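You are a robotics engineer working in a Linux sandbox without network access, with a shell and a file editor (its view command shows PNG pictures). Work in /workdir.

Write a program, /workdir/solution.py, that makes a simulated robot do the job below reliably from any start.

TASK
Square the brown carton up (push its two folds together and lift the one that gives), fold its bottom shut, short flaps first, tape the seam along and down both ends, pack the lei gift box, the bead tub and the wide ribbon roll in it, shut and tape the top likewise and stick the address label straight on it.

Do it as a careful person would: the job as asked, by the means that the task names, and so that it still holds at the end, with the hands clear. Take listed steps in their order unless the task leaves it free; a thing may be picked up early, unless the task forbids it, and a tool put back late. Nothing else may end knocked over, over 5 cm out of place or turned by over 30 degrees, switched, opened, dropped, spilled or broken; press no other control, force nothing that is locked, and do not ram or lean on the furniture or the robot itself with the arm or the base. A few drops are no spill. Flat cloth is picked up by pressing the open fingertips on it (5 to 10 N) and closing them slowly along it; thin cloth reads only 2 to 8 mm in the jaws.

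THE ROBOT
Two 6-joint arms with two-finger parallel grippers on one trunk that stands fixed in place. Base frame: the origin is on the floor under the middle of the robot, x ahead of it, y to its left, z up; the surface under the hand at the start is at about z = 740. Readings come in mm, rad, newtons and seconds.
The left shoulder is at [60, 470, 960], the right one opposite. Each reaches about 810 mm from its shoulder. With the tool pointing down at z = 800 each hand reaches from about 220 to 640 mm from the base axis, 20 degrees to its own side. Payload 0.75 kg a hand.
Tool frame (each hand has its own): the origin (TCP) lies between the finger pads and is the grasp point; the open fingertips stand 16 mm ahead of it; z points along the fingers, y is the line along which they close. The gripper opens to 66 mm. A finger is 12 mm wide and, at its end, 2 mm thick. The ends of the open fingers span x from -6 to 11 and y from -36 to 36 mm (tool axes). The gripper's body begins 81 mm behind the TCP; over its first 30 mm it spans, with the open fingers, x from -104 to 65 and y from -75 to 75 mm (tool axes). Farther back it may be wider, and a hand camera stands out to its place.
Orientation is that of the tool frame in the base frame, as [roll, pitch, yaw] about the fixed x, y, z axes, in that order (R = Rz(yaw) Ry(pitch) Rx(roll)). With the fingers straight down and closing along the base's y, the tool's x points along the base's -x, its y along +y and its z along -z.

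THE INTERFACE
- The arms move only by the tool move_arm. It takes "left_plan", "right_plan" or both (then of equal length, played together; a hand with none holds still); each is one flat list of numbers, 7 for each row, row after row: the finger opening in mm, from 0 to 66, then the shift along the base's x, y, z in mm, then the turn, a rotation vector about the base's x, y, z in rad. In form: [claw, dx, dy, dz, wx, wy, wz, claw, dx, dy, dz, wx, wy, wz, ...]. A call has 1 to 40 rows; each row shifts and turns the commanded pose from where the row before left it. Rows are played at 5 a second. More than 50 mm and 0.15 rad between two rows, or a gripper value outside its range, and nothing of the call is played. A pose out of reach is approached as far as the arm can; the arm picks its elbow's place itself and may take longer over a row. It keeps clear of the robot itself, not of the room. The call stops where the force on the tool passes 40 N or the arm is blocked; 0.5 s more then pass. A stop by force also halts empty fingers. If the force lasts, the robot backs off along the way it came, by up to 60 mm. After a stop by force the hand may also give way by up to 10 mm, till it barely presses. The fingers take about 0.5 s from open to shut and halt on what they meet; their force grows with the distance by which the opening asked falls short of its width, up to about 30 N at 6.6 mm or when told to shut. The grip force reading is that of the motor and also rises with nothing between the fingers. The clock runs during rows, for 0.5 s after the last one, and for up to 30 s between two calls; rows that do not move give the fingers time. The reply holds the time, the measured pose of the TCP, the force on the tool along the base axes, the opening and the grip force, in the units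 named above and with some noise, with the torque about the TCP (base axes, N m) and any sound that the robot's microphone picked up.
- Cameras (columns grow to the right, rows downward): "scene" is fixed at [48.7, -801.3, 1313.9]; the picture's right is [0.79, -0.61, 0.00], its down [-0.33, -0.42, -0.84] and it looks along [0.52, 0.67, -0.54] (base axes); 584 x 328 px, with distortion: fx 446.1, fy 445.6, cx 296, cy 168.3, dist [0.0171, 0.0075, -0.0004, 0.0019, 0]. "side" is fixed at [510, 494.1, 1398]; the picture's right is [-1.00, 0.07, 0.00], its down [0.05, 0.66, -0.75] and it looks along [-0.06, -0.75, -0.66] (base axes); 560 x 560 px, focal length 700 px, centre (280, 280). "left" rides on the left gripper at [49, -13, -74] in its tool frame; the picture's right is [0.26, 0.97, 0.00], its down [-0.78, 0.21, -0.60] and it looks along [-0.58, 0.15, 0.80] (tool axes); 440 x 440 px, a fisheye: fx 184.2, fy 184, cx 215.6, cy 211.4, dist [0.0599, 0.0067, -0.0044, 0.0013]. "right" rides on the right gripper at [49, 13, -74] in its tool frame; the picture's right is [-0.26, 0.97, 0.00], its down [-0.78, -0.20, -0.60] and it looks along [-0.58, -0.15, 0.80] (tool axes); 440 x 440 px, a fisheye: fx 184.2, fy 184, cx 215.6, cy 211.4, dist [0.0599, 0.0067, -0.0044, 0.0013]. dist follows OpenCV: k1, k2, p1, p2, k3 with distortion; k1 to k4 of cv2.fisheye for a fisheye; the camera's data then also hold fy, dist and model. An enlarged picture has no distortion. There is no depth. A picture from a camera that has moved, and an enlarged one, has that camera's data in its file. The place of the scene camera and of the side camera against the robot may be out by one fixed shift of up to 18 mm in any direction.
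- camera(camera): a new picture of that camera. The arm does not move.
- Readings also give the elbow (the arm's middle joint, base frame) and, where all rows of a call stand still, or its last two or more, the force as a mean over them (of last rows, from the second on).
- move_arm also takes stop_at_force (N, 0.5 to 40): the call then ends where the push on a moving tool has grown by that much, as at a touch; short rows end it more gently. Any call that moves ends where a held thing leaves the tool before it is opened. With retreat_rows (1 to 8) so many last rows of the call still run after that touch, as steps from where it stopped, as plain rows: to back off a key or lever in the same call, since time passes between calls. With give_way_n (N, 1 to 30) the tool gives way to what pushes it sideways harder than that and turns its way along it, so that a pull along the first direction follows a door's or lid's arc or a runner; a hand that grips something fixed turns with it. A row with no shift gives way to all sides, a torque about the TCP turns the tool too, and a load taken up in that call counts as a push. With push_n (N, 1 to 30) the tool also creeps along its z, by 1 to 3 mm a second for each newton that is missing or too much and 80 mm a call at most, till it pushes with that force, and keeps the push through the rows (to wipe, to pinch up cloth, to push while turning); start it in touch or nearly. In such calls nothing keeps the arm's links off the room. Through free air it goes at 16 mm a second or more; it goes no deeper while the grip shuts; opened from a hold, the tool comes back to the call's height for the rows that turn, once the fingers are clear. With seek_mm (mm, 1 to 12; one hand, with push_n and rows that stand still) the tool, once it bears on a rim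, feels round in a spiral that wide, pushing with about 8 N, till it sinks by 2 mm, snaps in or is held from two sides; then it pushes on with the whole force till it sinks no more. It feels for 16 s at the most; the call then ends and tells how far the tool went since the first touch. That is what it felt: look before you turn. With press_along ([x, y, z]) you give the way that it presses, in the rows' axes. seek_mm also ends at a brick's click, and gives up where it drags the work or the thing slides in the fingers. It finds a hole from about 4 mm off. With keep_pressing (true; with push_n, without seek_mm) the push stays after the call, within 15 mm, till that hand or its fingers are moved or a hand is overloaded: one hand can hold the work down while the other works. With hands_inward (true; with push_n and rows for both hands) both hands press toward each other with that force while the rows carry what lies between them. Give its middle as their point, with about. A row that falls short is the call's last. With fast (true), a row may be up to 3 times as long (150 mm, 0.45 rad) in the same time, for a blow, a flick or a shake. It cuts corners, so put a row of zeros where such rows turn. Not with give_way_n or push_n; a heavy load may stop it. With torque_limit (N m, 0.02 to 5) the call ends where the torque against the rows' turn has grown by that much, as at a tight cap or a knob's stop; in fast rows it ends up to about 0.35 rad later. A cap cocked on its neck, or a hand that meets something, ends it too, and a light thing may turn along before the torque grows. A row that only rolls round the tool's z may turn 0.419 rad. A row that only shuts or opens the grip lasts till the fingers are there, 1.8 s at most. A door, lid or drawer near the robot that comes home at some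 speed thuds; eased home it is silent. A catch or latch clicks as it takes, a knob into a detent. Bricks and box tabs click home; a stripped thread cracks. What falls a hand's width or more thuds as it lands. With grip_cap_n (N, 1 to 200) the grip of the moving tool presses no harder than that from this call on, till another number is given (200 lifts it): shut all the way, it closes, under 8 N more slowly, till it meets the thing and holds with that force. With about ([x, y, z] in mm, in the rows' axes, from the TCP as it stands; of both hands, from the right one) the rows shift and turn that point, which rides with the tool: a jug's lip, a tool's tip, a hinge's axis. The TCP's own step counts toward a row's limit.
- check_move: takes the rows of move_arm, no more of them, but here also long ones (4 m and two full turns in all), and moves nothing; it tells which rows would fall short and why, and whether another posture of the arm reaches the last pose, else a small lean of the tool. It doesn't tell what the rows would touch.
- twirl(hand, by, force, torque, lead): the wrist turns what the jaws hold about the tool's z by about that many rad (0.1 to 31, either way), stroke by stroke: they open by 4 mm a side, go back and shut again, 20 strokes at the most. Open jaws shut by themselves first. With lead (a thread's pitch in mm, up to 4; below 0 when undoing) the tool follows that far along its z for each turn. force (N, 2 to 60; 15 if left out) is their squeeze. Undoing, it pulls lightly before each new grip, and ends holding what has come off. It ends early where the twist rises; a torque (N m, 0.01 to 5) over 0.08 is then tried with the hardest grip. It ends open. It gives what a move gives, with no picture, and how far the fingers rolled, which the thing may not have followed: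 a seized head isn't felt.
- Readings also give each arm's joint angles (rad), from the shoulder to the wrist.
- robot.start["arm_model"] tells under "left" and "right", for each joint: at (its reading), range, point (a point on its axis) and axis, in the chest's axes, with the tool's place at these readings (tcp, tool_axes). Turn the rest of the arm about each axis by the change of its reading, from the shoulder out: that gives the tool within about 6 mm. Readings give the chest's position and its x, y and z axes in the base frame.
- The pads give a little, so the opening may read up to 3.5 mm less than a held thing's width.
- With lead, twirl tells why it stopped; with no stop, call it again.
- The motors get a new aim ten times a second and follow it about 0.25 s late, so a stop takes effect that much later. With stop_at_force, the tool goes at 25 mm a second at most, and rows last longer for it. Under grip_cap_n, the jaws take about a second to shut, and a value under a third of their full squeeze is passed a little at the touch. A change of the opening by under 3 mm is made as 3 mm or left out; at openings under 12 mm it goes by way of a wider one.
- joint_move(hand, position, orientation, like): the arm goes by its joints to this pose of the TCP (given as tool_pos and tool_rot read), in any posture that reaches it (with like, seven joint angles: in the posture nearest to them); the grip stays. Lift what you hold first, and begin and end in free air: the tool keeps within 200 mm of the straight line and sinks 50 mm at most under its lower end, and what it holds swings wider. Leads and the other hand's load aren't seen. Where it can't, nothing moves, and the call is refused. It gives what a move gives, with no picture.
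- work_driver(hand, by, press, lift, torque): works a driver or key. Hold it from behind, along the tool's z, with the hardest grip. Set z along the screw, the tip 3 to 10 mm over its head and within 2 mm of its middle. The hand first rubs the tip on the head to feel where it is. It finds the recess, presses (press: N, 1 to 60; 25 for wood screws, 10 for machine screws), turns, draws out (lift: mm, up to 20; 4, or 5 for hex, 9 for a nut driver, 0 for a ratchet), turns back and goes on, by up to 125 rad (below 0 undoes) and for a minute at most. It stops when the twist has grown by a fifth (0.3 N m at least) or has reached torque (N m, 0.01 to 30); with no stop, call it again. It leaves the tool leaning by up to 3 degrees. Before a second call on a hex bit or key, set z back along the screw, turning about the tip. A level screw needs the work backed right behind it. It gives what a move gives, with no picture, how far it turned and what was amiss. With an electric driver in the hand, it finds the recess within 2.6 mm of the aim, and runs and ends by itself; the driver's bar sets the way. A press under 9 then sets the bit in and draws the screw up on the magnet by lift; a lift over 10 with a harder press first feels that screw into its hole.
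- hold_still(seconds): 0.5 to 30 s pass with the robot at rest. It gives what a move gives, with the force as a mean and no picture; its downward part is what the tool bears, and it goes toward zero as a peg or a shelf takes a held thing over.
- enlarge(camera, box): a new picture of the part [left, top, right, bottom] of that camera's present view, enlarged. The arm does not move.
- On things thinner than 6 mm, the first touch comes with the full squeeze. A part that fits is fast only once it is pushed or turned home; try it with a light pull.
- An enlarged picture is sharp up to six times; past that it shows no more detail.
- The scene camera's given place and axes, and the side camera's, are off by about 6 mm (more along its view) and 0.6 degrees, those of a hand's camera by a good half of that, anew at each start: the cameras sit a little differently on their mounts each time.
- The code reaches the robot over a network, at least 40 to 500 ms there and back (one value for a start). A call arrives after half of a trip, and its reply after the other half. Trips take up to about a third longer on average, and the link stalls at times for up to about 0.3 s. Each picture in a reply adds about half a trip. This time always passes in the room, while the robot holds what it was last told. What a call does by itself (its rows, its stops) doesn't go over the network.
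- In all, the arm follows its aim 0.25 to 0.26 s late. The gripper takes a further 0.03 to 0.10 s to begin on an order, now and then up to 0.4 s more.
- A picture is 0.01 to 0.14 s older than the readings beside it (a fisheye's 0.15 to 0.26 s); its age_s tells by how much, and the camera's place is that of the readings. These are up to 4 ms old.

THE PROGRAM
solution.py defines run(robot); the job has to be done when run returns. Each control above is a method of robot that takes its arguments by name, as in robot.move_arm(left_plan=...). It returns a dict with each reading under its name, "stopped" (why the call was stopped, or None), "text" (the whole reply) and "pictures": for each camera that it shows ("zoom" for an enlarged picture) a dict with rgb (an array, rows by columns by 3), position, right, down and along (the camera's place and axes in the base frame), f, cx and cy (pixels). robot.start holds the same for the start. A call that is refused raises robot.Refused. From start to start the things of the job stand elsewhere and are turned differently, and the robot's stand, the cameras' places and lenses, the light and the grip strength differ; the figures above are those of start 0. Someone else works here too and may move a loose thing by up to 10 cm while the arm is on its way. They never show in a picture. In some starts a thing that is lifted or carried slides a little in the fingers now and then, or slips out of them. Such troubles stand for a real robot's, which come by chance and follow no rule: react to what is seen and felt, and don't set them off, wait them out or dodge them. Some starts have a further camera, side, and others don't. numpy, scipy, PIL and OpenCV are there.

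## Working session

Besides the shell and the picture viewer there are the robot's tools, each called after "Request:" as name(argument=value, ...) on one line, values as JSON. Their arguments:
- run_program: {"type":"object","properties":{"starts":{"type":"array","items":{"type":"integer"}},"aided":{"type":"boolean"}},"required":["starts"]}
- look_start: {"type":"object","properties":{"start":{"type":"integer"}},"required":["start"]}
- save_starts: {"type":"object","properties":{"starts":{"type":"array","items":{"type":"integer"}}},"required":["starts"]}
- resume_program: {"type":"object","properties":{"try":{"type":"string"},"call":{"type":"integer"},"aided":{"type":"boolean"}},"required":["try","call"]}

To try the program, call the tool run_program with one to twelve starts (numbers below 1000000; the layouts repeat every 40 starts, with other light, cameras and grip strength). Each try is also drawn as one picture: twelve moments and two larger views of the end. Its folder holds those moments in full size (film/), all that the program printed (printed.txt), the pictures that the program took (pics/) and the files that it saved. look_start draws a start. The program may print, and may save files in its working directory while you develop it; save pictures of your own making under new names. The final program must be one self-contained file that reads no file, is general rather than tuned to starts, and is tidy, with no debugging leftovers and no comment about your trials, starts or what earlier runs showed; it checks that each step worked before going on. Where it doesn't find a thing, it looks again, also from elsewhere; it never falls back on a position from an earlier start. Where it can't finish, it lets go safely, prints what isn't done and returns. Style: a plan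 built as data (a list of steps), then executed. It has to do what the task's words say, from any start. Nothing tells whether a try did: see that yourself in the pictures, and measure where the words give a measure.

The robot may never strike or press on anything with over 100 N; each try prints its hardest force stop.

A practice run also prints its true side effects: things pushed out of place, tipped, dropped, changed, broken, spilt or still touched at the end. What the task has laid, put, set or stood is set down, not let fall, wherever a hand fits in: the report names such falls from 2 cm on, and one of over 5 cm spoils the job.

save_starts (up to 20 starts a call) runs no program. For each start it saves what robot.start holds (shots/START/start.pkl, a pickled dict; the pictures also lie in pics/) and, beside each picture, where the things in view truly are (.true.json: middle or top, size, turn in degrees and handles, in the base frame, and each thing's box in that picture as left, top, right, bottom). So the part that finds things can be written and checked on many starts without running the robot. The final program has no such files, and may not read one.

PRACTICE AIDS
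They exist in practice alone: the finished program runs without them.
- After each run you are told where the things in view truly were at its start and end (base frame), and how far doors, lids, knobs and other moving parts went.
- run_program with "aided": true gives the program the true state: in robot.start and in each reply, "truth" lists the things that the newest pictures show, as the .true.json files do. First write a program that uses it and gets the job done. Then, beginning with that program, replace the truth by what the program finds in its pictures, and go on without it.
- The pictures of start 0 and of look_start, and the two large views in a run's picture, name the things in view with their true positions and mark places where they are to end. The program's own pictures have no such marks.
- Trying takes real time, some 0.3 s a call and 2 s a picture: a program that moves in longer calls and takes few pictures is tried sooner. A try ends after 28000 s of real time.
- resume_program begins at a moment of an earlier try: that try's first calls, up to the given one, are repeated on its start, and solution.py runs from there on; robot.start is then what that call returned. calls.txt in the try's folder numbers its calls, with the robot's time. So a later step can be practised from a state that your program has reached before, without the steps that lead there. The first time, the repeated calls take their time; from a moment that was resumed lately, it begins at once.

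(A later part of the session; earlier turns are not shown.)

Request:
run_program(starts=[0,6,11,13,33,1,2,3,4,5,7,8], aided=true)

```text
start 0: the program ran to its end; ended at 1304 s after 551 calls; force stops 0; side effects: none; picture: runs/119_start0/film.png
truly, at the start (base frame, mm): brown carton middle [479.0, -214.0, 742.0], turned -106.0 degrees; lei gift box middle [385.0, 120.0, 763.0], turned -3.0 degrees; brown carton inside top [436.0, -202.0, 818.0], turned -106.0 degrees; bead tub middle [337.0, 49.0, 767.0], turned -5.0 degrees; wide ribbon roll middle [419.0, 42.0, 764.0], turned -15.0 degrees; address label middle [539.0, 20.0, 815.0], turned -90.0 degrees; brown carton back top flap middle [523.0, -383.0, 751.0], turned to 0.0 degrees (shut 90.0, open 0.0); brown carton back wall middle [438.0, -358.0, 751.0], turned to 178.0 degrees (shut 90.0, open 0.0); brown carton right top flap middle [510.0, -415.0, 744.0], turned to -0.0 degrees (shut 90.0, open 0.0); brown carton right wall middle [428.0, -392.0, 744.0], turned to 2.0 degrees (shut 90.0, open 0.0); brown carton back bottom flap middle [352.0, -334.0, 751.0], turned to 0.0 degrees (shut 90.0, open 0.0); order tray middle [382.0, 80.0, 746.0], turned -5.0 degrees; brown carton right bottom flap middle [346.0, -369.0, 744.0], turned to -0.0 degrees (shut 90.0, open 0.0); brown carton front top flap middle [564.0, -239.0, 742.0], turned to 0.0 degrees (shut 90.0, open 0.0); brown carton left top flap middle [570.0, -204.0, 748.0], turned to 0.0 degrees (shut 90.0, open 0.0); brown carton left wall middle [489.0, -180.0, 748.0], turned to 2.0 degrees (shut 90.0, open 0.0)
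truly, at the end (base frame, mm): brown carton middle [463.0, -204.0, 792.0], turned -40.0 degrees; lei gift box middle [385.0, 120.0, 763.0], turned -3.0 degrees; brown carton inside top [414.0, -263.0, 748.0], turned -40.0 degrees; bead tub middle [337.0, 49.0, 767.0], turned -5.0 degrees; wide ribbon roll middle [421.0, 42.0, 764.0], turned -14.0 degrees; address label middle [539.0, 20.0, 815.0], turned -90.0 degrees; brown carton back top flap middle [368.0, -326.0, 881.0], turned to -1.3 degrees (shut 90.0, open 0.0); brown carton left top flap middle [331.0, -193.0, 877.0], turned to 1.4 degrees (shut 90.0, open 0.0); brown carton back wall middle [369.0, -325.0, 792.0], turned to 92.4 degrees (shut 90.0, open 0.0); brown carton front top flap middle [463.0, -204.0, 881.0], turned to 0.2 degrees (shut 90.0, open 0.0); brown carton right top flap middle [502.0, -337.0, 877.0], turned to 0.0 degrees (shut 90.0, open 0.0); brown carton left wall middle [330.0, -193.0, 792.0], turned to 87.6 degrees (shut 90.0, open 0.0); brown carton back bottom flap middle [393.0, -296.0, 742.0], turned to 90.2 degrees (shut 90.0, open 0.0); brown carton left bottom flap middle [361.0, -216.0, 746.0], turned to 89.9 degrees (shut 90.0, open 0.0); brown carton right wall middle [501.0, -337.0, 792.0], turned to 87.6 degrees (shut 90.0, open 0.0); brown carton front bottom flap middle [438.0, -233.0, 742.0], turned to 90.2 degrees (shut 90.0, open 0.0)
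truly, parts that move: brown carton back top flap turns from 90 (shut) to 0 (open) degrees: 0 at the start, -4.9 to 6.1 on the way, -1.3 at the end; brown carton back wall turns from 90 (shut) to 0 (open) degrees: 178 at the start, 49.9 to 178 on the way, 92.4 at the end; brown carton right top flap turns from 90 (shut) to 0 (open) degrees: -0 at the start, -0 to -0 on the way, 0 at the end; brown carton right wall turns from 90 (shut) to 0 (open) degrees: 2 at the start, 2 to 130.1 on the way, 87.6 at the end; brown carton back bottom flap turns from 90 (shut) to 0 (open) degrees: 0 at the start, -5.5 to 90.4 on the way, 90.2 at the end; brown carton right bottom flap turns from 90 (shut) to 0 (open) degrees: -0 at the start, -2 to 154.2 on the way, 89.9 at the end; brown carton front top flap turns from 90 (shut) to 0 (open) degrees: 0 at the start, -0.4 to 1.1 on the way, 0.2 at the end; brown carton left top flap turns from 90 (shut) to 0 (open) degrees: 0 at the start, 0 to 3.9 on the way, 1.4 at the end
bend the long flaps out of the way: a flap has not stayed folded
bend the long flaps out of the way: a flap has not stayed folded

start 6: the program ran to its end; ended at 1033 s after 415 calls; force stops 2, the hardest at 40 N; side effects: order carton front bottom is still touched; picture: runs/119_start6/film.png
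truly, at the start (base frame, mm): brown carton middle [473.0, -192.0, 742.0], turned -89.0 degrees; lei gift box middle [387.0, 115.0, 763.0], turned 5.0 degrees; brown carton inside top [428.0, -192.0, 818.0], turned -89.0 degrees; bead tub middle [348.0, 38.0, 767.0], turned 3.0 degrees; wide ribbon roll middle [430.0, 42.0, 764.0], turned -7.0 degrees; address label middle [549.0, 78.0, 815.0], turned -95.0 degrees; brown carton back bottom flap middle [386.0, -343.0, 751.0], turned to 0.0 degrees (shut 90.0, open 0.0); brown carton front bottom flap middle [384.0, -193.0, 742.0], turned to 0.0 degrees (shut 90.0, open 0.0); brown carton right bottom flap middle [390.0, -378.0, 744.0], turned to -0.0 degrees (shut 90.0, open 0.0); brown carton left bottom flap middle [388.0, -158.0, 748.0], turned to 0.0 degrees (shut 90.0, open 0.0); brown carton back wall middle [475.0, -342.0, 751.0], turned to 178.0 degrees (shut 90.0, open 0.0); brown carton right wall middle [475.0, -377.0, 744.0], turned to 2.0 degrees (shut 90.0, open 0.0); brown carton left wall middle [473.0, -157.0, 748.0], turned to 2.0 degrees (shut 90.0, open 0.0); order tray middle [389.0, 75.0, 746.0], turned 3.0 degrees; brown carton back top flap middle [564.0, -341.0, 751.0], turned to 0.0 degrees (shut 90.0, open 0.0); brown carton front top flap middle [562.0, -191.0, 742.0], turned to 0.0 degrees (shut 90.0, open 0.0)
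truly, at the end (base frame, mm): brown carton middle [391.0, -322.0, 866.0], turned -22.0 degrees; lei gift box middle [387.0, 115.0, 763.0], turned 5.0 degrees; brown carton inside top [420.0, -251.0, 911.0], turned -22.0 degrees; bead tub middle [348.0, 38.0, 767.0], turned 3.0 degrees; wide ribbon roll middle [431.0, 44.0, 764.0], turned -7.0 degrees; address label middle [549.0, 78.0, 815.0], turned -95.0 degrees; brown carton right bottom flap middle [492.0, -278.0, 912.0], turned to 91.9 degrees (shut 90.0, open 0.0); brown carton front bottom flap middle [404.0, -290.0, 934.0], turned to 64.0 degrees (shut 90.0, open 0.0); brown carton right wall middle [527.0, -294.0, 866.0], turned to 87.4 degrees (shut 90.0, open 0.0); brown carton back bottom flap middle [444.0, -210.0, 942.0], turned to 50.2 degrees (shut 90.0, open 0.0); brown carton back wall middle [455.0, -182.0, 866.0], turned to 92.6 degrees (shut 90.0, open 0.0); brown carton left bottom flap middle [354.0, -226.0, 912.0], turned to 92.5 degrees (shut 90.0, open 0.0); brown carton right top flap middle [527.0, -294.0, 782.0], turned to -0.1 degrees (shut 90.0, open 0.0); brown carton front top flap middle [391.0, -323.0, 778.0], turned to -1.1 degrees (shut 90.0, open 0.0); brown carton left wall middle [320.0, -210.0, 866.0], turned to 87.4 degrees (shut 90.0, open 0.0); brown carton back top flap middle [455.0, -183.0, 778.0], turned to 1.3 degrees (shut 90.0, open 0.0)
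truly, parts that move: brown carton back bottom flap turns from 90 (shut) to 0 (open) degrees: 0 at the start, -8.1 to 90.4 on the way, 50.2 at the end; brown carton front bottom flap turns from 90 (shut) to 0 (open) degrees: 0 at the start, -3.2 to 90.4 on the way, 64 at the end; brown carton right bottom flap turns from 90 (shut) to 0 (open) degrees: -0 at the start, -0 to 154 on the way, 91.9 at the end; brown carton left bottom flap turns from 90 (shut) to 0 (open) degrees: 0 at the start, 0 to 154.5 on the way, 92.5 at the end; brown carton back wall turns from 90 (shut) to 0 (open) degrees: 178 at the start, 50.7 to 178 on the way, 92.6 at the end; brown carton right wall turns from 90 (shut) to 0 (open) degrees: 2 at the start, 2 to 129.3 on the way, 87.4 at the end; brown carton left wall turns from 90 (shut) to 0 (open) degrees: 2 at the start, 2 to 129.3 on the way, 87.4 at the end; brown carton back top flap turns from 90 (shut) to 0 (open) degrees: 0 at the start, -5.9 to 3.5 on the way, 1.3 at the end
square the carton up: a move ended early: stopped in row 15 (right hand): the force on the tool passed its limit at 40 N (the readings are from after the stop); the commanded pose is now the measured one
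tape the bottom: the carton is not where it was

start 11: the program ran to its end; ended at 1064 s after 452 calls; force stops 0; side effects: none; picture: runs/119_start11/film.png
truly, at the start (base frame, mm): brown carton middle [483.0, -246.0, 742.0], turned -105.0 degrees; lei gift box middle [314.0, 44.0, 763.0], turned 100.0 degrees; brown carton inside top [440.0, -235.0, 818.0], turned -105.0 degrees; bead tub middle [394.0, 12.0, 767.0], turned 98.0 degrees; wide ribbon roll middle [383.0, 94.0, 764.0], turned 88.0 degrees; address label middle [528.0, 13.0, 815.0], turned -60.0 degrees; brown carton back bottom flap middle [359.0, -368.0, 751.0], turned to 0.0 degrees (shut 90.0, open 0.0); brown carton front bottom flap middle [397.0, -223.0, 742.0], turned to 0.0 degrees (shut 90.0, open 0.0); brown carton left bottom flap middle [409.0, -190.0, 748.0], turned to 0.0 degrees (shut 90.0, open 0.0); brown carton back wall middle [445.0, -391.0, 751.0], turned to 178.0 degrees (shut 90.0, open 0.0); brown carton left wall middle [492.0, -212.0, 748.0], turned to 2.0 degrees (shut 90.0, open 0.0); brown carton back top flap middle [531.0, -413.0, 751.0], turned to 0.0 degrees (shut 90.0, open 0.0); order tray middle [354.0, 49.0, 746.0], turned 98.0 degrees; brown carton front top flap middle [569.0, -268.0, 742.0], turned to 0.0 degrees (shut 90.0, open 0.0); brown carton left top flap middle [574.0, -233.0, 748.0], turned to 0.0 degrees (shut 90.0, open 0.0); label feeder middle [550.0, 26.0, 777.0], turned -60.0 degrees
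truly, at the end (base frame, mm): brown carton middle [372.0, -257.0, 742.0], turned -67.0 degrees; lei gift box middle [314.0, 44.0, 763.0], turned 100.0 degrees; brown carton inside top [331.0, -275.0, 818.0], turned -67.0 degrees; bead tub middle [394.0, 12.0, 767.0], turned 98.0 degrees; wide ribbon roll middle [383.0, 94.0, 764.0], turned 88.0 degrees; address label middle [529.0, 14.0, 815.0], turned -60.0 degrees; brown carton left wall middle [331.0, -157.0, 819.0], turned to 87.5 degrees (shut 90.0, open 0.0); brown carton left top flap middle [409.0, -124.0, 819.0], turned to -0.0 degrees (shut 90.0, open 0.0); brown carton back wall middle [375.0, -263.0, 895.0], turned to 92.5 degrees (shut 90.0, open 0.0); brown carton left bottom flap middle [302.0, -210.0, 817.0], turned to 90.5 degrees (shut 90.0, open 0.0); brown carton back bottom flap middle [328.0, -283.0, 857.0], turned to 90.4 degrees (shut 90.0, open 0.0); brown carton back top flap middle [457.0, -229.0, 895.0], turned to 1.0 degrees (shut 90.0, open 0.0); brown carton right bottom flap middle [360.0, -346.0, 820.0], turned to 92.3 degrees (shut 90.0, open 0.0); brown carton right wall middle [417.0, -364.0, 819.0], turned to 87.5 degrees (shut 90.0, open 0.0); brown carton front bottom flap middle [326.0, -277.0, 780.0], turned to 90.3 degrees (shut 90.0, open 0.0); order tray middle [354.0, 49.0, 746.0], turned 98.0 degrees
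truly, parts that move: brown carton back bottom flap turns from 90 (shut) to 0 (open) degrees: 0 at the start, -4.1 to 90.4 on the way, 90.4 at the end; brown carton front bottom flap turns from 90 (shut) to 0 (open) degrees: 0 at the start, -7.5 to 90.4 on the way, 90.3 at the end; brown carton left bottom flap turns from 90 (shut) to 0 (open) degrees: 0 at the start, 0 to 152.9 on the way, 90.5 at the end; brown carton back wall turns from 90 (shut) to 0 (open) degrees: 178 at the start, 50.2 to 178 on the way, 92.5 at the end; brown carton left wall turns from 90 (shut) to 0 (open) degrees: 2 at the start, 2 to 129.8 on the way, 87.5 at the end; brown carton back top flap turns from 90 (shut) to 0 (open) degrees: 0 at the start, 0 to 6.9 on the way, 1 at the end; brown carton front top flap turns from 90 (shut) to 0 (open) degrees: 0 at the start, -2.1 to 1 on the way, 0.8 at the end; brown carton left top flap turns from 90 (shut) to 0 (open) degrees: 0 at the start, 0 to 0 on the way, -0 at the end
stand it bottom up: the right arm finds no free way
turn the carton over: there is no free place on the table

start 13: the program ran to its end; ended at 1289 s after 495 calls; force stops 0; side effects: none; picture: runs/119_start13/film.png
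truly, at the start (base frame, mm): brown carton middle [448.0, -236.0, 742.0], turned -68.0 degrees; lei gift box middle [374.0, 113.0, 763.0], turned 94.0 degrees; brown carton inside top [407.0, -253.0, 818.0], turned -68.0 degrees; bead tub middle [450.0, 73.0, 767.0], turned 92.0 degrees; wide ribbon roll middle [447.0, 155.0, 764.0], turned 82.0 degrees; address label middle [562.0, -22.0, 815.0], turned -98.0 degrees; brown carton left bottom flap middle [356.0, -236.0, 748.0], turned to 0.0 degrees (shut 90.0, open 0.0); brown carton left wall middle [435.0, -203.0, 748.0], turned to 2.0 degrees (shut 90.0, open 0.0); brown carton front bottom flap middle [366.0, -270.0, 742.0], turned to 0.0 degrees (shut 90.0, open 0.0); order tray middle [413.0, 114.0, 746.0], turned 92.0 degrees; brown carton left top flap middle [513.0, -171.0, 748.0], turned to 0.0 degrees (shut 90.0, open 0.0); brown carton front top flap middle [530.0, -202.0, 742.0], turned to 0.0 degrees (shut 90.0, open 0.0); brown carton back bottom flap middle [423.0, -408.0, 751.0], turned to 0.0 degrees (shut 90.0, open 0.0); brown carton back wall middle [505.0, -375.0, 751.0], turned to 178.0 degrees (shut 90.0, open 0.0); brown carton back top flap middle [587.0, -341.0, 751.0], turned to 0.0 degrees (shut 90.0, open 0.0); label feeder middle [588.0, -25.0, 777.0], turned -98.0 degrees
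truly, at the end (base frame, mm): brown carton middle [320.0, -223.0, 866.0], turned -53.0 degrees; lei gift box middle [374.0, 113.0, 763.0], turned 94.0 degrees; brown carton inside top [381.0, -176.0, 911.0], turned -53.0 degrees; bead tub middle [450.0, 73.0, 767.0], turned 92.0 degrees; wide ribbon roll middle [447.0, 155.0, 764.0], turned 82.0 degrees; address label middle [562.0, -22.0, 815.0], turned -98.0 degrees; brown carton front bottom flap middle [320.0, -223.0, 955.0], turned to -1.4 degrees (shut 90.0, open 0.0); brown carton left bottom flap middle [337.0, -120.0, 913.0], turned to 90.4 degrees (shut 90.0, open 0.0); brown carton back bottom flap middle [446.0, -134.0, 955.0], turned to -0.3 degrees (shut 90.0, open 0.0); brown carton left wall middle [315.0, -89.0, 866.0], turned to 87.8 degrees (shut 90.0, open 0.0); brown carton right bottom flap middle [429.0, -236.0, 912.0], turned to 92.6 degrees (shut 90.0, open 0.0); brown carton back wall middle [446.0, -134.0, 866.0], turned to 92.2 degrees (shut 90.0, open 0.0); brown carton right wall middle [451.0, -267.0, 866.0], turned to 87.8 degrees (shut 90.0, open 0.0); brown carton left top flap middle [315.0, -89.0, 782.0], turned to 0.0 degrees (shut 90.0, open 0.0); brown carton front top flap middle [321.0, -223.0, 778.0], turned to 0.2 degrees (shut 90.0, open 0.0); brown carton back top flap middle [445.0, -134.0, 778.0], turned to 1.0 degrees (shut 90.0, open 0.0)
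truly, parts that move: brown carton left bottom flap turns from 90 (shut) to 0 (open) degrees: 0 at the start, 0 to 154.2 on the way, 90.4 at the end; brown carton left wall turns from 90 (shut) to 0 (open) degrees: 2 at the start, 2 to 134.6 on the way, 87.8 at the end; brown carton front bottom flap turns from 90 (shut) to 0 (open) degrees: 0 at the start, -3.2 to 0.3 on the way, -1.4 at the end; brown carton left top flap turns from 90 (shut) to 0 (open) degrees: 0 at the start, 0 to 0 on the way, 0 at the end; brown carton front top flap turns from 90 (shut) to 0 (open) degrees: 0 at the start, 0 to 0.7 on the way, 0.2 at the end; brown carton back bottom flap turns from 90 (shut) to 0 (open) degrees: 0 at the start, -0.6 to 0 on the way, -0.3 at the end; brown carton back wall turns from 90 (shut) to 0 (open) degrees: 178 at the start, 45.4 to 178 on the way, 92.2 at the end; brown carton back top flap turns from 90 (shut) to 0 (open) degrees: 0 at the start, 0 to 1 on the way, 1 at the end
fold the bottom's far long flap: the carton does not slide
fold the bottom's far long flap: the carton does not slide

start 33: the program ran to its end; ended at 1176 s after 509 calls; force stops 0; side effects: none; picture: runs/119_start33/film.png
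truly, at the start (base frame, mm): brown carton middle [398.0, -125.0, 742.0], turned -65.0 degrees; lei gift box middle [408.0, 184.0, 763.0], turned -72.0 degrees; brown carton inside top [357.0, -144.0, 818.0], turned -65.0 degrees; bead tub middle [325.0, 204.0, 767.0], turned -74.0 degrees; wide ribbon roll middle [347.0, 125.0, 764.0], turned -84.0 degrees; address label middle [537.0, 118.0, 815.0], turned -89.0 degrees; order tray middle [370.0, 173.0, 746.0], turned -74.0 degrees; label feeder middle [563.0, 119.0, 777.0], turned -89.0 degrees; brown carton left top flap middle [461.0, -58.0, 748.0], turned to 0.0 degrees (shut 90.0, open 0.0); brown carton left bottom flap middle [306.0, -128.0, 748.0], turned to 0.0 degrees (shut 90.0, open 0.0); brown carton left wall middle [383.0, -93.0, 748.0], turned to 2.0 degrees (shut 90.0, open 0.0); brown carton front bottom flap middle [317.0, -162.0, 742.0], turned to 0.0 degrees (shut 90.0, open 0.0); brown carton front top flap middle [479.0, -88.0, 742.0], turned to 0.0 degrees (shut 90.0, open 0.0); brown carton back bottom flap middle [380.0, -298.0, 751.0], turned to 0.0 degrees (shut 90.0, open 0.0); brown carton back wall middle [461.0, -261.0, 751.0], turned to 178.0 degrees (shut 90.0, open 0.0); brown carton back top flap middle [541.0, -224.0, 751.0], turned to 0.0 degrees (shut 90.0, open 0.0)
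truly, at the end (base frame, mm): brown carton middle [479.0, -251.0, 792.0], turned -57.0 degrees; lei gift box middle [408.0, 184.0, 763.0], turned -72.0 degrees; brown carton inside top [415.0, -293.0, 748.0], turned -57.0 degrees; bead tub middle [325.0, 204.0, 767.0], turned -74.0 degrees; wide ribbon roll middle [347.0, 125.0, 764.0], turned -84.0 degrees; address label middle [537.0, 118.0, 815.0], turned -89.0 degrees; brown carton left top flap middle [354.0, -201.0, 877.0], turned to 1.5 degrees (shut 90.0, open 0.0); brown carton back top flap middle [351.0, -337.0, 881.0], turned to -1.4 degrees (shut 90.0, open 0.0); brown carton left wall middle [354.0, -200.0, 792.0], turned to 89.1 degrees (shut 90.0, open 0.0); brown carton front top flap middle [479.0, -251.0, 881.0], turned to 0.3 degrees (shut 90.0, open 0.0); brown carton back wall middle [352.0, -337.0, 792.0], turned to 90.9 degrees (shut 90.0, open 0.0); brown carton right top flap middle [477.0, -387.0, 877.0], turned to -0.0 degrees (shut 90.0, open 0.0); brown carton left bottom flap middle [375.0, -232.0, 746.0], turned to 90.4 degrees (shut 90.0, open 0.0); brown carton back bottom flap middle [384.0, -316.0, 742.0], turned to 90.3 degrees (shut 90.0, open 0.0); brown carton right wall middle [477.0, -387.0, 792.0], turned to 89.1 degrees (shut 90.0, open 0.0); brown carton front bottom flap middle [447.0, -272.0, 742.0], turned to 90.2 degrees (shut 90.0, open 0.0)
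truly, parts that move: brown carton left top flap turns from 90 (shut) to 0 (open) degrees: 0 at the start, 0 to 4.7 on the way, 1.5 at the end; brown carton left bottom flap turns from 90 (shut) to 0 (open) degrees: 0 at the start, 0 to 156.8 on the way, 90.4 at the end; brown carton left wall turns from 90 (shut) to 0 (open) degrees: 2 at the start, 2 to 130.3 on the way, 89.1 at the end; brown carton front bottom flap turns from 90 (shut) to 0 (open) degrees: 0 at the start, -5.7 to 90.5 on the way, 90.2 at the end; brown carton front top flap turns from 90 (shut) to 0 (open) degrees: 0 at the start, -2.6 to 2.1 on the way, 0.3 at the end; brown carton back bottom flap turns from 90 (shut) to 0 (open) degrees: 0 at the start, -11.2 to 90.6 on the way, 90.3 at the end; brown carton back wall turns from 90 (shut) to 0 (open) degrees: 178 at the start, 49.7 to 178 on the way, 90.9 at the end; brown carton back top flap turns from 90 (shut) to 0 (open) degrees: 0 at the start, -3 to 4 on the way, -1.4 at the end
bend the long flaps out of the way: a flap has not stayed folded
bend the long flaps out of the way: a flap has not stayed folded

start 1: the program ran to its end; ended at 848 s after 371 calls; force stops 1, the hardest at 44 N; side effects: order gun is still touched; picture: runs/119_start1/film.png
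truly, at the start (base frame, mm): lei gift box middle [406.0, 129.0, 763.0], turned -95.0 degrees; brown carton inside top [432.0, -130.0, 818.0], turned -111.0 degrees; bead tub middle [336.0, 180.0, 767.0], turned -97.0 degrees; wide ribbon roll middle [326.0, 99.0, 764.0], turned -107.0 degrees; address label middle [549.0, 123.0, 815.0], turned -85.0 degrees; order tray middle [366.0, 134.0, 746.0], turned -97.0 degrees; label feeder middle [575.0, 125.0, 777.0], turned -85.0 degrees; brown carton left bottom flap middle [408.0, -82.0, 748.0], turned to 0.0 degrees (shut 90.0, open 0.0); brown carton front bottom flap middle [391.0, -113.0, 742.0], turned to 0.0 degrees (shut 90.0, open 0.0); brown carton back bottom flap middle [337.0, -253.0, 751.0], turned to 0.0 degrees (shut 90.0, open 0.0); brown carton right bottom flap middle [328.0, -287.0, 744.0], turned to -0.0 degrees (shut 90.0, open 0.0); brown carton left wall middle [487.0, -113.0, 748.0], turned to 2.0 degrees (shut 90.0, open 0.0); brown carton back wall middle [420.0, -285.0, 751.0], turned to 178.0 degrees (shut 90.0, open 0.0); brown carton right wall middle [407.0, -318.0, 744.0], turned to 2.0 degrees (shut 90.0, open 0.0); brown carton left top flap middle [566.0, -144.0, 748.0], turned to 0.0 degrees (shut 90.0, open 0.0)
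truly, at the end (base frame, mm): brown carton middle [292.0, -224.0, 866.0], turned -54.0 degrees; lei gift box middle [406.0, 129.0, 763.0], turned -95.0 degrees; brown carton inside top [354.0, -179.0, 911.0], turned -54.0 degrees; bead tub middle [336.0, 180.0, 767.0], turned -97.0 degrees; wide ribbon roll middle [326.0, 99.0, 764.0], turned -107.0 degrees; address label middle [549.0, 123.0, 815.0], turned -85.0 degrees; red tape gun middle [532.0, -429.0, 920.0], turned 125.0 degrees; brown carton left bottom flap middle [312.0, -120.0, 912.0], turned to 91.3 degrees (shut 90.0, open 0.0); brown carton front bottom flap middle [316.0, -207.0, 941.0], turned to 50.6 degrees (shut 90.0, open 0.0); brown carton back bottom flap middle [393.0, -153.0, 940.0], turned to 52.9 degrees (shut 90.0, open 0.0); brown carton left wall middle [290.0, -89.0, 866.0], turned to 89.4 degrees (shut 90.0, open 0.0); brown carton right bottom flap middle [398.0, -240.0, 913.0], turned to 90.4 degrees (shut 90.0, open 0.0); brown carton back wall middle [418.0, -136.0, 866.0], turned to 90.6 degrees (shut 90.0, open 0.0); brown carton right wall middle [420.0, -271.0, 866.0], turned to 89.4 degrees (shut 90.0, open 0.0); brown carton left top flap middle [290.0, -89.0, 782.0], turned to 0.0 degrees (shut 90.0, open 0.0); brown carton back top flap middle [417.0, -136.0, 778.0], turned to 1.1 degrees (shut 90.0, open 0.0)
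truly, parts that move: brown carton left bottom flap turns from 90 (shut) to 0 (open) degrees: 0 at the start, -0.2 to 153.6 on the way, 91.3 at the end; brown carton front bottom flap turns from 90 (shut) to 0 (open) degrees: 0 at the start, -12.2 to 89.1 on the way, 50.6 at the end; brown carton back bottom flap turns from 90 (shut) to 0 (open) degrees: 0 at the start, -12.3 to 90.4 on the way, 52.9 at the end; brown carton right bottom flap turns from 90 (shut) to 0 (open) degrees: -0 at the start, -0 to 153.4 on the way, 90.4 at the end; brown carton left wall turns from 90 (shut) to 0 (open) degrees: 2 at the start, 2 to 128.6 on the way, 89.4 at the end; brown carton back wall turns from 90 (shut) to 0 (open) degrees: 178 at the start, 51.4 to 178 on the way, 90.6 at the end; brown carton right wall turns from 90 (shut) to 0 (open) degrees: 2 at the start, 2 to 128.6 on the way, 89.4 at the end; brown carton left top flap turns from 90 (shut) to 0 (open) degrees: 0 at the start, 0 to 0 on the way, 0 at the end
square the carton up: a move ended early: stopped in row 14 (right hand): the force on the tool passed its limit at 44 N (the readings are from after the stop); the commanded pose is now the measured one
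tape the bottom: the carton is not where it was

start 2: the program ran to its end; ended at 1204 s after 566 calls; force stops 0; side effects: none; picture: runs/119_start2/film.png
truly, at the start (base frame, mm): brown carton middle [445.0, -125.0, 742.0], turned -90.0 degrees; lei gift box middle [400.0, 144.0, 763.0], turned -115.0 degrees; brown carton inside top [400.0, -125.0, 818.0], turned -90.0 degrees; bead tub middle [352.0, 215.0, 767.0], turned -117.0 degrees; wide ribbon roll middle [315.0, 142.0, 764.0], turned -127.0 degrees; address label middle [539.0, 120.0, 815.0], turned -90.0 degrees; order tray middle [364.0, 162.0, 746.0], turned -117.0 degrees; label feeder middle [565.0, 120.0, 777.0], turned -90.0 degrees; brown carton left bottom flap middle [360.0, -90.0, 748.0], turned to 0.0 degrees (shut 90.0, open 0.0); brown carton front bottom flap middle [356.0, -125.0, 742.0], turned to 0.0 degrees (shut 90.0, open 0.0); brown carton left wall middle [445.0, -90.0, 748.0], turned to 2.0 degrees (shut 90.0, open 0.0); brown carton back bottom flap middle [356.0, -275.0, 751.0], turned to 0.0 degrees (shut 90.0, open 0.0); brown carton left top flap middle [530.0, -90.0, 748.0], turned to 0.0 degrees (shut 90.0, open 0.0); brown carton back wall middle [445.0, -275.0, 751.0], turned to 178.0 degrees (shut 90.0, open 0.0); brown carton front top flap middle [534.0, -125.0, 742.0], turned to 0.0 degrees (shut 90.0, open 0.0); brown carton back top flap middle [534.0, -275.0, 751.0], turned to 0.0 degrees (shut 90.0, open 0.0)
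truly, at the end (base frame, mm): brown carton middle [460.0, -236.0, 792.0], turned -66.0 degrees; lei gift box middle [400.0, 144.0, 763.0], turned -115.0 degrees; brown carton inside top [390.0, -267.0, 748.0], turned -66.0 degrees; bead tub middle [352.0, 215.0, 767.0], turned -117.0 degrees; wide ribbon roll middle [315.0, 142.0, 764.0], turned -127.0 degrees; address label middle [539.0, 120.0, 815.0], turned -90.0 degrees; brown carton back top flap middle [321.0, -302.0, 881.0], turned to -1.2 degrees (shut 90.0, open 0.0); brown carton left top flap middle [345.0, -168.0, 877.0], turned to 1.5 degrees (shut 90.0, open 0.0); brown carton right top flap middle [437.0, -371.0, 877.0], turned to 0.0 degrees (shut 90.0, open 0.0); brown carton back wall middle [322.0, -302.0, 792.0], turned to 91.5 degrees (shut 90.0, open 0.0); brown carton front top flap middle [460.0, -236.0, 881.0], turned to -0.0 degrees (shut 90.0, open 0.0); brown carton left wall middle [345.0, -167.0, 792.0], turned to 88.5 degrees (shut 90.0, open 0.0); brown carton right wall middle [437.0, -371.0, 792.0], turned to 88.5 degrees (shut 90.0, open 0.0); brown carton back bottom flap middle [356.0, -286.0, 742.0], turned to 90.3 degrees (shut 90.0, open 0.0); brown carton right bottom flap middle [420.0, -336.0, 746.0], turned to 90.2 degrees (shut 90.0, open 0.0); brown carton left bottom flap middle [361.0, -201.0, 746.0], turned to 90.1 degrees (shut 90.0, open 0.0)
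truly, parts that move: brown carton left bottom flap turns from 90 (shut) to 0 (open) degrees: 0 at the start, 0 to 155.4 on the way, 90.1 at the end; brown carton front bottom flap turns from 90 (shut) to 0 (open) degrees: 0 at the start, -5.5 to 90.5 on the way, 90.3 at the end; brown carton left wall turns from 90 (shut) to 0 (open) degrees: 2 at the start, 2 to 129 on the way, 88.5 at the end; brown carton back bottom flap turns from 90 (shut) to 0 (open) degrees: 0 at the start, -11.3 to 90.6 on the way, 90.3 at the end; brown carton left top flap turns from 90 (shut) to 0 (open) degrees: 0 at the start, 0 to 3 on the way, 1.5 at the end; brown carton back wall turns from 90 (shut) to 0 (open) degrees: 178 at the start, 51 to 178 on the way, 91.5 at the end; brown carton front top flap turns from 90 (shut) to 0 (open) degrees: 0 at the start, -3 to 2.3 on the way, -0 at the end; brown carton back top flap turns from 90 (shut) to 0 (open) degrees: 0 at the start, -14.1 to 4.5 on the way, -1.2 at the end
tape the bottom: a place is out of the right arm's reach
bend the long flaps out of the way: a flap has not stayed folded

start 3: the program ran to its end; ended at 921 s after 385 calls; force stops 1, the hardest at 48 N; side effects: order carton front bottom is still touched; picture: runs/119_start3/film.png
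truly, at the start (base frame, mm): lei gift box middle [455.0, 159.0, 763.0], turned -95.0 degrees; brown carton inside top [433.0, -96.0, 818.0], turned -103.0 degrees; bead tub middle [386.0, 209.0, 767.0], turned -97.0 degrees; wide ribbon roll middle [376.0, 128.0, 764.0], turned -107.0 degrees; address label middle [605.0, 178.0, 815.0], turned -73.0 degrees; brown carton front bottom flap middle [390.0, -86.0, 742.0], turned to 0.0 degrees (shut 90.0, open 0.0); brown carton left bottom flap middle [401.0, -53.0, 748.0], turned to 0.0 degrees (shut 90.0, open 0.0); brown carton back bottom flap middle [356.0, -233.0, 751.0], turned to 0.0 degrees (shut 90.0, open 0.0); brown carton left wall middle [484.0, -72.0, 748.0], turned to 2.0 degrees (shut 90.0, open 0.0); brown carton right bottom flap middle [352.0, -268.0, 744.0], turned to -0.0 degrees (shut 90.0, open 0.0); brown carton back wall middle [443.0, -252.0, 751.0], turned to 178.0 degrees (shut 90.0, open 0.0); brown carton right wall middle [435.0, -287.0, 744.0], turned to 2.0 degrees (shut 90.0, open 0.0); brown carton left top flap middle [567.0, -91.0, 748.0], turned to 0.0 degrees (shut 90.0, open 0.0); brown carton front top flap middle [563.0, -126.0, 742.0], turned to 0.0 degrees (shut 90.0, open 0.0); order tray middle [415.0, 163.0, 746.0], turned -97.0 degrees; brown carton back top flap middle [530.0, -272.0, 751.0], turned to 0.0 degrees (shut 90.0, open 0.0)
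truly, at the end (base frame, mm): brown carton middle [480.0, -338.0, 866.0], turned -21.0 degrees; lei gift box middle [455.0, 159.0, 763.0], turned -95.0 degrees; brown carton inside top [508.0, -267.0, 911.0], turned -21.0 degrees; bead tub middle [386.0, 209.0, 767.0], turned -97.0 degrees; wide ribbon roll middle [376.0, 128.0, 764.0], turned -107.0 degrees; address label middle [605.0, 178.0, 815.0], turned -73.0 degrees; brown carton front bottom flap middle [492.0, -309.0, 938.0], turned to 56.7 degrees (shut 90.0, open 0.0); brown carton right bottom flap middle [576.0, -294.0, 912.0], turned to 91.5 degrees (shut 90.0, open 0.0); brown carton right wall middle [612.0, -307.0, 866.0], turned to 90.5 degrees (shut 90.0, open 0.0); brown carton back bottom flap middle [527.0, -215.0, 949.0], turned to 34.6 degrees (shut 90.0, open 0.0); brown carton left bottom flap middle [439.0, -239.0, 912.0], turned to 91.7 degrees (shut 90.0, open 0.0); brown carton back wall middle [534.0, -194.0, 866.0], turned to 89.5 degrees (shut 90.0, open 0.0); brown carton right top flap middle [611.0, -307.0, 782.0], turned to 1.4 degrees (shut 90.0, open 0.0); brown carton front top flap middle [480.0, -339.0, 778.0], turned to -1.0 degrees (shut 90.0, open 0.0); brown carton left wall middle [403.0, -226.0, 866.0], turned to 90.5 degrees (shut 90.0, open 0.0); brown carton back top flap middle [534.0, -195.0, 778.0], turned to 1.4 degrees (shut 90.0, open 0.0)
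truly, parts that move: brown carton front bottom flap turns from 90 (shut) to 0 (open) degrees: 0 at the start, -5.7 to 84.4 on the way, 56.7 at the end; brown carton left bottom flap turns from 90 (shut) to 0 (open) degrees: 0 at the start, 0 to 154.8 on the way, 91.7 at the end; brown carton back bottom flap turns from 90 (shut) to 0 (open) degrees: 0 at the start, -11.1 to 72.7 on the way, 34.6 at the end; brown carton left wall turns from 90 (shut) to 0 (open) degrees: 2 at the start, 2 to 130.4 on the way, 90.5 at the end; brown carton right bottom flap turns from 90 (shut) to 0 (open) degrees: -0 at the start, -0 to 155.6 on the way, 91.5 at the end; brown carton back wall turns from 90 (shut) to 0 (open) degrees: 178 at the start, 49.6 to 178 on the way, 89.5 at the end; brown carton right wall turns from 90 (shut) to 0 (open) degrees: 2 at the start, 2 to 130.4 on the way, 90.5 at the end; brown carton left top flap turns from 90 (shut) to 0 (open) degrees: 0 at the start, 0 to 0 on the way, 0 at the end
tape the bottom: the carton is not where it was
tape the bottom: the carton is not where it was

start 4: the program ran to its end; ended at 1102 s after 507 calls; force stops 0; side effects: none; picture: runs/119_start4/film.png
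truly, at the start (base frame, mm): brown carton middle [368.0, -68.0, 742.0], turned -109.0 degrees; lei gift box middle [330.0, 128.0, 763.0], turned 180.0 degrees; brown carton inside top [326.0, -54.0, 818.0], turned -109.0 degrees; bead tub middle [374.0, 202.0, 767.0], turned 178.0 degrees; wide ribbon roll middle [292.0, 205.0, 764.0], turned 168.0 degrees; address label middle [526.0, 146.0, 815.0], turned -77.0 degrees; order tray middle [331.0, 168.0, 746.0], turned 178.0 degrees; brown carton left wall middle [380.0, -35.0, 748.0], turned to 2.0 degrees (shut 90.0, open 0.0); brown carton back wall middle [320.0, -210.0, 751.0], turned to 178.0 degrees (shut 90.0, open 0.0); brown carton front bottom flap middle [284.0, -40.0, 742.0], turned to 0.0 degrees (shut 90.0, open 0.0); brown carton left bottom flap middle [299.0, -8.0, 748.0], turned to 0.0 degrees (shut 90.0, open 0.0); brown carton back bottom flap middle [236.0, -182.0, 751.0], turned to 0.0 degrees (shut 90.0, open 0.0); brown carton front top flap middle [453.0, -97.0, 742.0], turned to 0.0 degrees (shut 90.0, open 0.0); brown carton left top flap middle [460.0, -62.0, 748.0], turned to 0.0 degrees (shut 90.0, open 0.0); brown carton back top flap middle [405.0, -239.0, 751.0], turned to 0.0 degrees (shut 90.0, open 0.0); brown carton right wall middle [309.0, -244.0, 744.0], turned to 2.0 degrees (shut 90.0, open 0.0)
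truly, at the end (base frame, mm): brown carton middle [476.0, -224.0, 792.0], turned -60.0 degrees; lei gift box middle [330.0, 128.0, 763.0], turned 180.0 degrees; brown carton inside top [409.0, -262.0, 748.0], turned -60.0 degrees; bead tub middle [374.0, 202.0, 767.0], turned 178.0 degrees; wide ribbon roll middle [292.0, 205.0, 764.0], turned 168.0 degrees; address label middle [526.0, 146.0, 815.0], turned -77.0 degrees; brown carton back top flap middle [343.0, -303.0, 881.0], turned to -0.9 degrees (shut 90.0, open 0.0); brown carton left top flap middle [355.0, -167.0, 877.0], turned to 1.5 degrees (shut 90.0, open 0.0); brown carton back wall middle [343.0, -302.0, 792.0], turned to 91.3 degrees (shut 90.0, open 0.0); brown carton right top flap middle [465.0, -360.0, 877.0], turned to -0.1 degrees (shut 90.0, open 0.0); brown carton front top flap middle [475.0, -224.0, 881.0], turned to 0.4 degrees (shut 90.0, open 0.0); brown carton left wall middle [354.0, -166.0, 792.0], turned to 88.7 degrees (shut 90.0, open 0.0); brown carton back bottom flap middle [377.0, -284.0, 742.0], turned to 90.3 degrees (shut 90.0, open 0.0); brown carton right wall middle [465.0, -361.0, 792.0], turned to 88.7 degrees (shut 90.0, open 0.0); brown carton left bottom flap middle [374.0, -199.0, 746.0], turned to 90.0 degrees (shut 90.0, open 0.0); brown carton right bottom flap middle [445.0, -328.0, 746.0], turned to 90.0 degrees (shut 90.0, open 0.0)
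truly, parts that move: brown carton left wall turns from 90 (shut) to 0 (open) degrees: 2 at the start, 2 to 128.6 on the way, 88.7 at the end; brown carton back wall turns from 90 (shut) to 0 (open) degrees: 178 at the start, 51.4 to 178 on the way, 91.3 at the end; brown carton front bottom flap turns from 90 (shut) to 0 (open) degrees: 0 at the start, -7.8 to 90.5 on the way, 90.2 at the end; brown carton left bottom flap turns from 90 (shut) to 0 (open) degrees: 0 at the start, -0.2 to 156.3 on the way, 90 at the end; brown carton back bottom flap turns from 90 (shut) to 0 (open) degrees: 0 at the start, -11.6 to 90.5 on the way, 90.3 at the end; brown carton front top flap turns from 90 (shut) to 0 (open) degrees: 0 at the start, -2.9 to 2.7 on the way, 0.4 at the end; brown carton left top flap turns from 90 (shut) to 0 (open) degrees: 0 at the start, 0 to 3.6 on the way, 1.5 at the end; brown carton back top flap turns from 90 (shut) to 0 (open) degrees: 0 at the start, -13.5 to 4.1 on the way, -0.9 at the end
bend the long flaps out of the way: a flap has not stayed folded
bend the long flaps out of the way: a flap has not stayed folded

start 5: the program ran to its end; ended at 1369 s after 585 calls; force stops 0; side effects: none; picture: runs/119_start5/film.png
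truly, at the start (base frame, mm): brown carton middle [457.0, -86.0, 742.0], turned -90.0 degrees; lei gift box middle [465.0, 178.0, 763.0], turned -91.0 degrees; brown carton inside top [412.0, -86.0, 818.0], turned -90.0 degrees; bead tub middle [393.0, 224.0, 767.0], turned -93.0 degrees; wide ribbon roll middle [388.0, 143.0, 764.0], turned -103.0 degrees; address label middle [596.0, 155.0, 815.0], turned -74.0 degrees; brown carton left bottom flap middle [372.0, -51.0, 748.0], turned to 0.0 degrees (shut 90.0, open 0.0); brown carton front bottom flap middle [368.0, -86.0, 742.0], turned to 0.0 degrees (shut 90.0, open 0.0); brown carton left wall middle [457.0, -51.0, 748.0], turned to 2.0 degrees (shut 90.0, open 0.0); brown carton back bottom flap middle [367.0, -236.0, 751.0], turned to 0.0 degrees (shut 90.0, open 0.0); order tray middle [425.0, 181.0, 746.0], turned -93.0 degrees; brown carton back wall middle [456.0, -236.0, 751.0], turned to 178.0 degrees (shut 90.0, open 0.0); brown carton right bottom flap middle [371.0, -271.0, 744.0], turned to -0.0 degrees (shut 90.0, open 0.0); brown carton left top flap middle [542.0, -51.0, 748.0], turned to 0.0 degrees (shut 90.0, open 0.0); brown carton front top flap middle [546.0, -87.0, 742.0], turned to 0.0 degrees (shut 90.0, open 0.0); brown carton right wall middle [456.0, -271.0, 744.0], turned to 2.0 degrees (shut 90.0, open 0.0)
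truly, at the end (base frame, mm): brown carton middle [456.0, -148.0, 792.0], turned -44.0 degrees; lei gift box middle [408.0, -210.0, 763.0], turned -132.0 degrees; brown carton inside top [403.0, -204.0, 748.0], turned -44.0 degrees; bead tub middle [393.0, 224.0, 767.0], turned -93.0 degrees; wide ribbon roll middle [365.0, -3.0, 760.0], turned -163.0 degrees; address label middle [596.0, 155.0, 815.0], turned -74.0 degrees; brown carton left top flap middle [325.0, -129.0, 877.0], turned to 1.5 degrees (shut 90.0, open 0.0); brown carton front top flap middle [476.0, -127.0, 867.0], turned to -50.4 degrees (shut 90.0, open 0.0); brown carton left wall middle [324.0, -129.0, 792.0], turned to 87.5 degrees (shut 90.0, open 0.0); brown carton back top flap middle [351.0, -268.0, 881.0], turned to -8.5 degrees (shut 90.0, open 0.0); brown carton left bottom flap middle [353.0, -154.0, 746.0], turned to 89.9 degrees (shut 90.0, open 0.0); brown carton back wall middle [355.0, -264.0, 792.0], turned to 92.5 degrees (shut 90.0, open 0.0); brown carton right top flap middle [487.0, -283.0, 877.0], turned to -0.0 degrees (shut 90.0, open 0.0); brown carton front bottom flap middle [430.0, -176.0, 742.0], turned to 90.2 degrees (shut 90.0, open 0.0); brown carton back bottom flap middle [381.0, -236.0, 742.0], turned to 90.2 degrees (shut 90.0, open 0.0); brown carton right wall middle [487.0, -283.0, 792.0], turned to 87.5 degrees (shut 90.0, open 0.0)
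truly, parts that move: brown carton left bottom flap turns from 90 (shut) to 0 (open) degrees: 0 at the start, 0 to 153.4 on the way, 89.9 at the end; brown carton front bottom flap turns from 90 (shut) to 0 (open) degrees: 0 at the start, -4.2 to 90.3 on the way, 90.2 at the end; brown carton left wall turns from 90 (shut) to 0 (open) degrees: 2 at the start, 2 to 128.3 on the way, 87.5 at the end; brown carton back bottom flap turns from 90 (shut) to 0 (open) degrees: 0 at the start, -10.1 to 90.4 on the way, 90.2 at the end; brown carton back wall turns from 90 (shut) to 0 (open) degrees: 178 at the start, 51.7 to 178 on the way, 92.5 at the end; brown carton right bottom flap turns from 90 (shut) to 0 (open) degrees: -0 at the start, -0 to 154.7 on the way, 89.9 at the end; brown carton left top flap turns from 90 (shut) to 0 (open) degrees: 0 at the start, 0 to 1.6 on the way, 1.5 at the end; brown carton front top flap turns from 90 (shut) to 0 (open) degrees: 0 at the start, -88.1 to 9.8 on the way, -50.4 at the end
tape the bottom: the gun is not in the hand
pack the ribbon roll: the ribbon roll was not where it had been

start 7: the program ran to its end; ended at 1134 s after 461 calls; force stops 0; side effects: none; picture: runs/119_start7/film.png
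truly, at the start (base frame, mm): lei gift box middle [382.0, 195.0, 763.0], turned -1.0 degrees; brown carton inside top [383.0, -63.0, 818.0], turned -102.0 degrees; bead tub middle [337.0, 122.0, 767.0], turned -3.0 degrees; wide ribbon roll middle [419.0, 118.0, 764.0], turned -13.0 degrees; address label middle [551.0, 183.0, 815.0], turned -107.0 degrees; order tray middle [380.0, 155.0, 746.0], turned -3.0 degrees; brown carton back bottom flap middle [309.0, -201.0, 751.0], turned to 0.0 degrees (shut 90.0, open 0.0); brown carton left bottom flap middle [351.0, -21.0, 748.0], turned to 0.0 degrees (shut 90.0, open 0.0); brown carton front bottom flap middle [339.0, -54.0, 742.0], turned to 0.0 degrees (shut 90.0, open 0.0); brown carton back wall middle [396.0, -219.0, 751.0], turned to 178.0 degrees (shut 90.0, open 0.0); brown carton right bottom flap middle [305.0, -236.0, 744.0], turned to -0.0 degrees (shut 90.0, open 0.0); brown carton left wall middle [434.0, -38.0, 748.0], turned to 2.0 degrees (shut 90.0, open 0.0); brown carton right wall middle [388.0, -254.0, 744.0], turned to 2.0 degrees (shut 90.0, open 0.0); label feeder middle [576.0, 176.0, 777.0], turned -107.0 degrees; brown carton back top flap middle [483.0, -238.0, 751.0], turned to 0.0 degrees (shut 90.0, open 0.0); brown carton front top flap middle [513.0, -91.0, 742.0], turned to 0.0 degrees (shut 90.0, open 0.0)
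truly, at the end (base frame, mm): brown carton middle [250.0, -128.0, 866.0], turned -55.0 degrees; lei gift box middle [382.0, 195.0, 763.0], turned -1.0 degrees; brown carton inside top [313.0, -85.0, 911.0], turned -55.0 degrees; bead tub middle [337.0, 122.0, 767.0], turned -3.0 degrees; wide ribbon roll middle [419.0, 118.0, 764.0], turned -13.0 degrees; address label middle [551.0, 183.0, 815.0], turned -107.0 degrees; brown carton left bottom flap middle [271.0, -25.0, 912.0], turned to 92.4 degrees (shut 90.0, open 0.0); brown carton back bottom flap middle [345.0, -64.0, 917.0], turned to 90.5 degrees (shut 90.0, open 0.0); brown carton front bottom flap middle [281.0, -107.0, 917.0], turned to 90.4 degrees (shut 90.0, open 0.0); brown carton left wall middle [250.0, 7.0, 866.0], turned to 89.4 degrees (shut 90.0, open 0.0); brown carton right bottom flap middle [355.0, -146.0, 911.0], turned to 92.9 degrees (shut 90.0, open 0.0); brown carton back wall middle [377.0, -42.0, 866.0], turned to 90.6 degrees (shut 90.0, open 0.0); brown carton right wall middle [377.0, -177.0, 866.0], turned to 89.4 degrees (shut 90.0, open 0.0); brown carton left top flap middle [250.0, 7.0, 782.0], turned to 0.0 degrees (shut 90.0, open 0.0); brown carton back top flap middle [377.0, -42.0, 778.0], turned to -0.6 degrees (shut 90.0, open 0.0); brown carton front top flap middle [251.0, -127.0, 778.0], turned to 3.1 degrees (shut 90.0, open 0.0)
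truly, parts that move: brown carton back bottom flap turns from 90 (shut) to 0 (open) degrees: 0 at the start, -11.5 to 90.6 on the way, 90.5 at the end; brown carton left bottom flap turns from 90 (shut) to 0 (open) degrees: 0 at the start, -0.6 to 156.8 on the way, 92.4 at the end; brown carton front bottom flap turns from 90 (shut) to 0 (open) degrees: 0 at the start, -5.6 to 90.5 on the way, 90.4 at the end; brown carton back wall turns from 90 (shut) to 0 (open) degrees: 178 at the start, 51.7 to 178 on the way, 90.6 at the end; brown carton right bottom flap turns from 90 (shut) to 0 (open) degrees: -0 at the start, -0 to 153.8 on the way, 92.9 at the end; brown carton left wall turns from 90 (shut) to 0 (open) degrees: 2 at the start, 2 to 128.3 on the way, 89.4 at the end; brown carton right wall turns from 90 (shut) to 0 (open) degrees: 2 at the start, 2 to 128.3 on the way, 89.4 at the end; brown carton back top flap turns from 90 (shut) to 0 (open) degrees: 0 at the start, -1.2 to 3.3 on the way, -0.6 at the end
tape the bottom: a move ended early: right hand out of reach, approached as far as the arm can: row 2 (row 2: the arm would meet the other arm; short by 7.0 mm and 0.017 rad)
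tape the bottom: a move ended early: right hand out of reach, approached as far as the arm can: row 5 (row 5: the arm is stretched; short by 22.0 mm and 0.035 rad)

start 8: the program ran to its end; ended at 1002 s after 400 calls; force stops 1, the hardest at 40 N; side effects: none; picture: runs/119_start8/film.png
truly, at the start (base frame, mm): brown carton middle [440.0, -115.0, 742.0], turned -101.0 degrees; lei gift box middle [323.0, 182.0, 763.0], turned 85.0 degrees; brown carton inside top [397.0, -106.0, 818.0], turned -101.0 degrees; bead tub middle [392.0, 131.0, 767.0], turned 83.0 degrees; wide ribbon roll middle [402.0, 212.0, 764.0], turned 73.0 degrees; address label middle [503.0, 145.0, 815.0], turned -89.0 degrees; brown carton left bottom flap middle [364.0, -64.0, 748.0], turned to 0.0 degrees (shut 90.0, open 0.0); brown carton front bottom flap middle [353.0, -97.0, 742.0], turned to 0.0 degrees (shut 90.0, open 0.0); brown carton left wall middle [447.0, -81.0, 748.0], turned to 2.0 degrees (shut 90.0, open 0.0); order tray middle [362.0, 177.0, 746.0], turned 83.0 degrees; brown carton back bottom flap middle [324.0, -244.0, 751.0], turned to 0.0 degrees (shut 90.0, open 0.0); brown carton back wall middle [411.0, -262.0, 751.0], turned to 178.0 degrees (shut 90.0, open 0.0); brown carton right bottom flap middle [321.0, -280.0, 744.0], turned to -0.0 degrees (shut 90.0, open 0.0); brown carton left top flap middle [531.0, -97.0, 748.0], turned to 0.0 degrees (shut 90.0, open 0.0); brown carton front top flap middle [527.0, -133.0, 742.0], turned to 0.0 degrees (shut 90.0, open 0.0); label feeder middle [529.0, 146.0, 777.0], turned -89.0 degrees
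truly, at the end (base frame, mm): brown carton middle [284.0, -220.0, 866.0], turned -57.0 degrees; lei gift box middle [323.0, 182.0, 763.0], turned 85.0 degrees; brown carton inside top [348.0, -178.0, 911.0], turned -57.0 degrees; bead tub middle [392.0, 131.0, 767.0], turned 83.0 degrees; wide ribbon roll middle [402.0, 212.0, 764.0], turned 73.0 degrees; address label middle [503.0, 145.0, 815.0], turned -89.0 degrees; brown carton left bottom flap middle [309.0, -120.0, 912.0], turned to 92.1 degrees (shut 90.0, open 0.0); brown carton back bottom flap middle [391.0, -158.0, 940.0], turned to 52.8 degrees (shut 90.0, open 0.0); brown carton front bottom flap middle [309.0, -204.0, 941.0], turned to 51.2 degrees (shut 90.0, open 0.0); brown carton left wall middle [290.0, -87.0, 866.0], turned to 87.4 degrees (shut 90.0, open 0.0); brown carton back wall middle [416.0, -142.0, 866.0], turned to 92.6 degrees (shut 90.0, open 0.0); brown carton right bottom flap middle [392.0, -242.0, 913.0], turned to 90.9 degrees (shut 90.0, open 0.0); red tape gun middle [460.0, -415.0, 827.0], turned 114.0 degrees; brown carton left top flap middle [290.0, -87.0, 782.0], turned to 0.0 degrees (shut 90.0, open 0.0); brown carton right wall middle [411.0, -274.0, 866.0], turned to 87.4 degrees (shut 90.0, open 0.0); brown carton back top flap middle [416.0, -142.0, 778.0], turned to 1.4 degrees (shut 90.0, open 0.0)
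truly, parts that move: brown carton left bottom flap turns from 90 (shut) to 0 (open) degrees: 0 at the start, -0.3 to 154 on the way, 92.1 at the end; brown carton front bottom flap turns from 90 (shut) to 0 (open) degrees: 0 at the start, -4.4 to 90.4 on the way, 51.2 at the end; brown carton left wall turns from 90 (shut) to 0 (open) degrees: 2 at the start, 2 to 129 on the way, 87.4 at the end; brown carton back bottom flap turns from 90 (shut) to 0 (open) degrees: 0 at the start, -10.4 to 90.4 on the way, 52.8 at the end; brown carton back wall turns from 90 (shut) to 0 (open) degrees: 178 at the start, 51 to 178 on the way, 92.6 at the end; brown carton right bottom flap turns from 90 (shut) to 0 (open) degrees: -0 at the start, -0 to 153.2 on the way, 90.9 at the end; brown carton left top flap turns from 90 (shut) to 0 (open) degrees: 0 at the start, 0 to 0 on the way, 0 at the end; brown carton front top flap turns from 90 (shut) to 0 (open) degrees: 0 at the start, -0.5 to 1.9 on the way, 0.8 at the end
square the carton up: a move ended early: stopped in row 15 (right hand): the force on the tool passed its limit at 40 N (the readings are from after the stop); the commanded pose is now the measured one
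tape the bottom: a move ended early: stopped in row 34 (right hand): the held thing left the tool; the commanded pose is now the measured one
```

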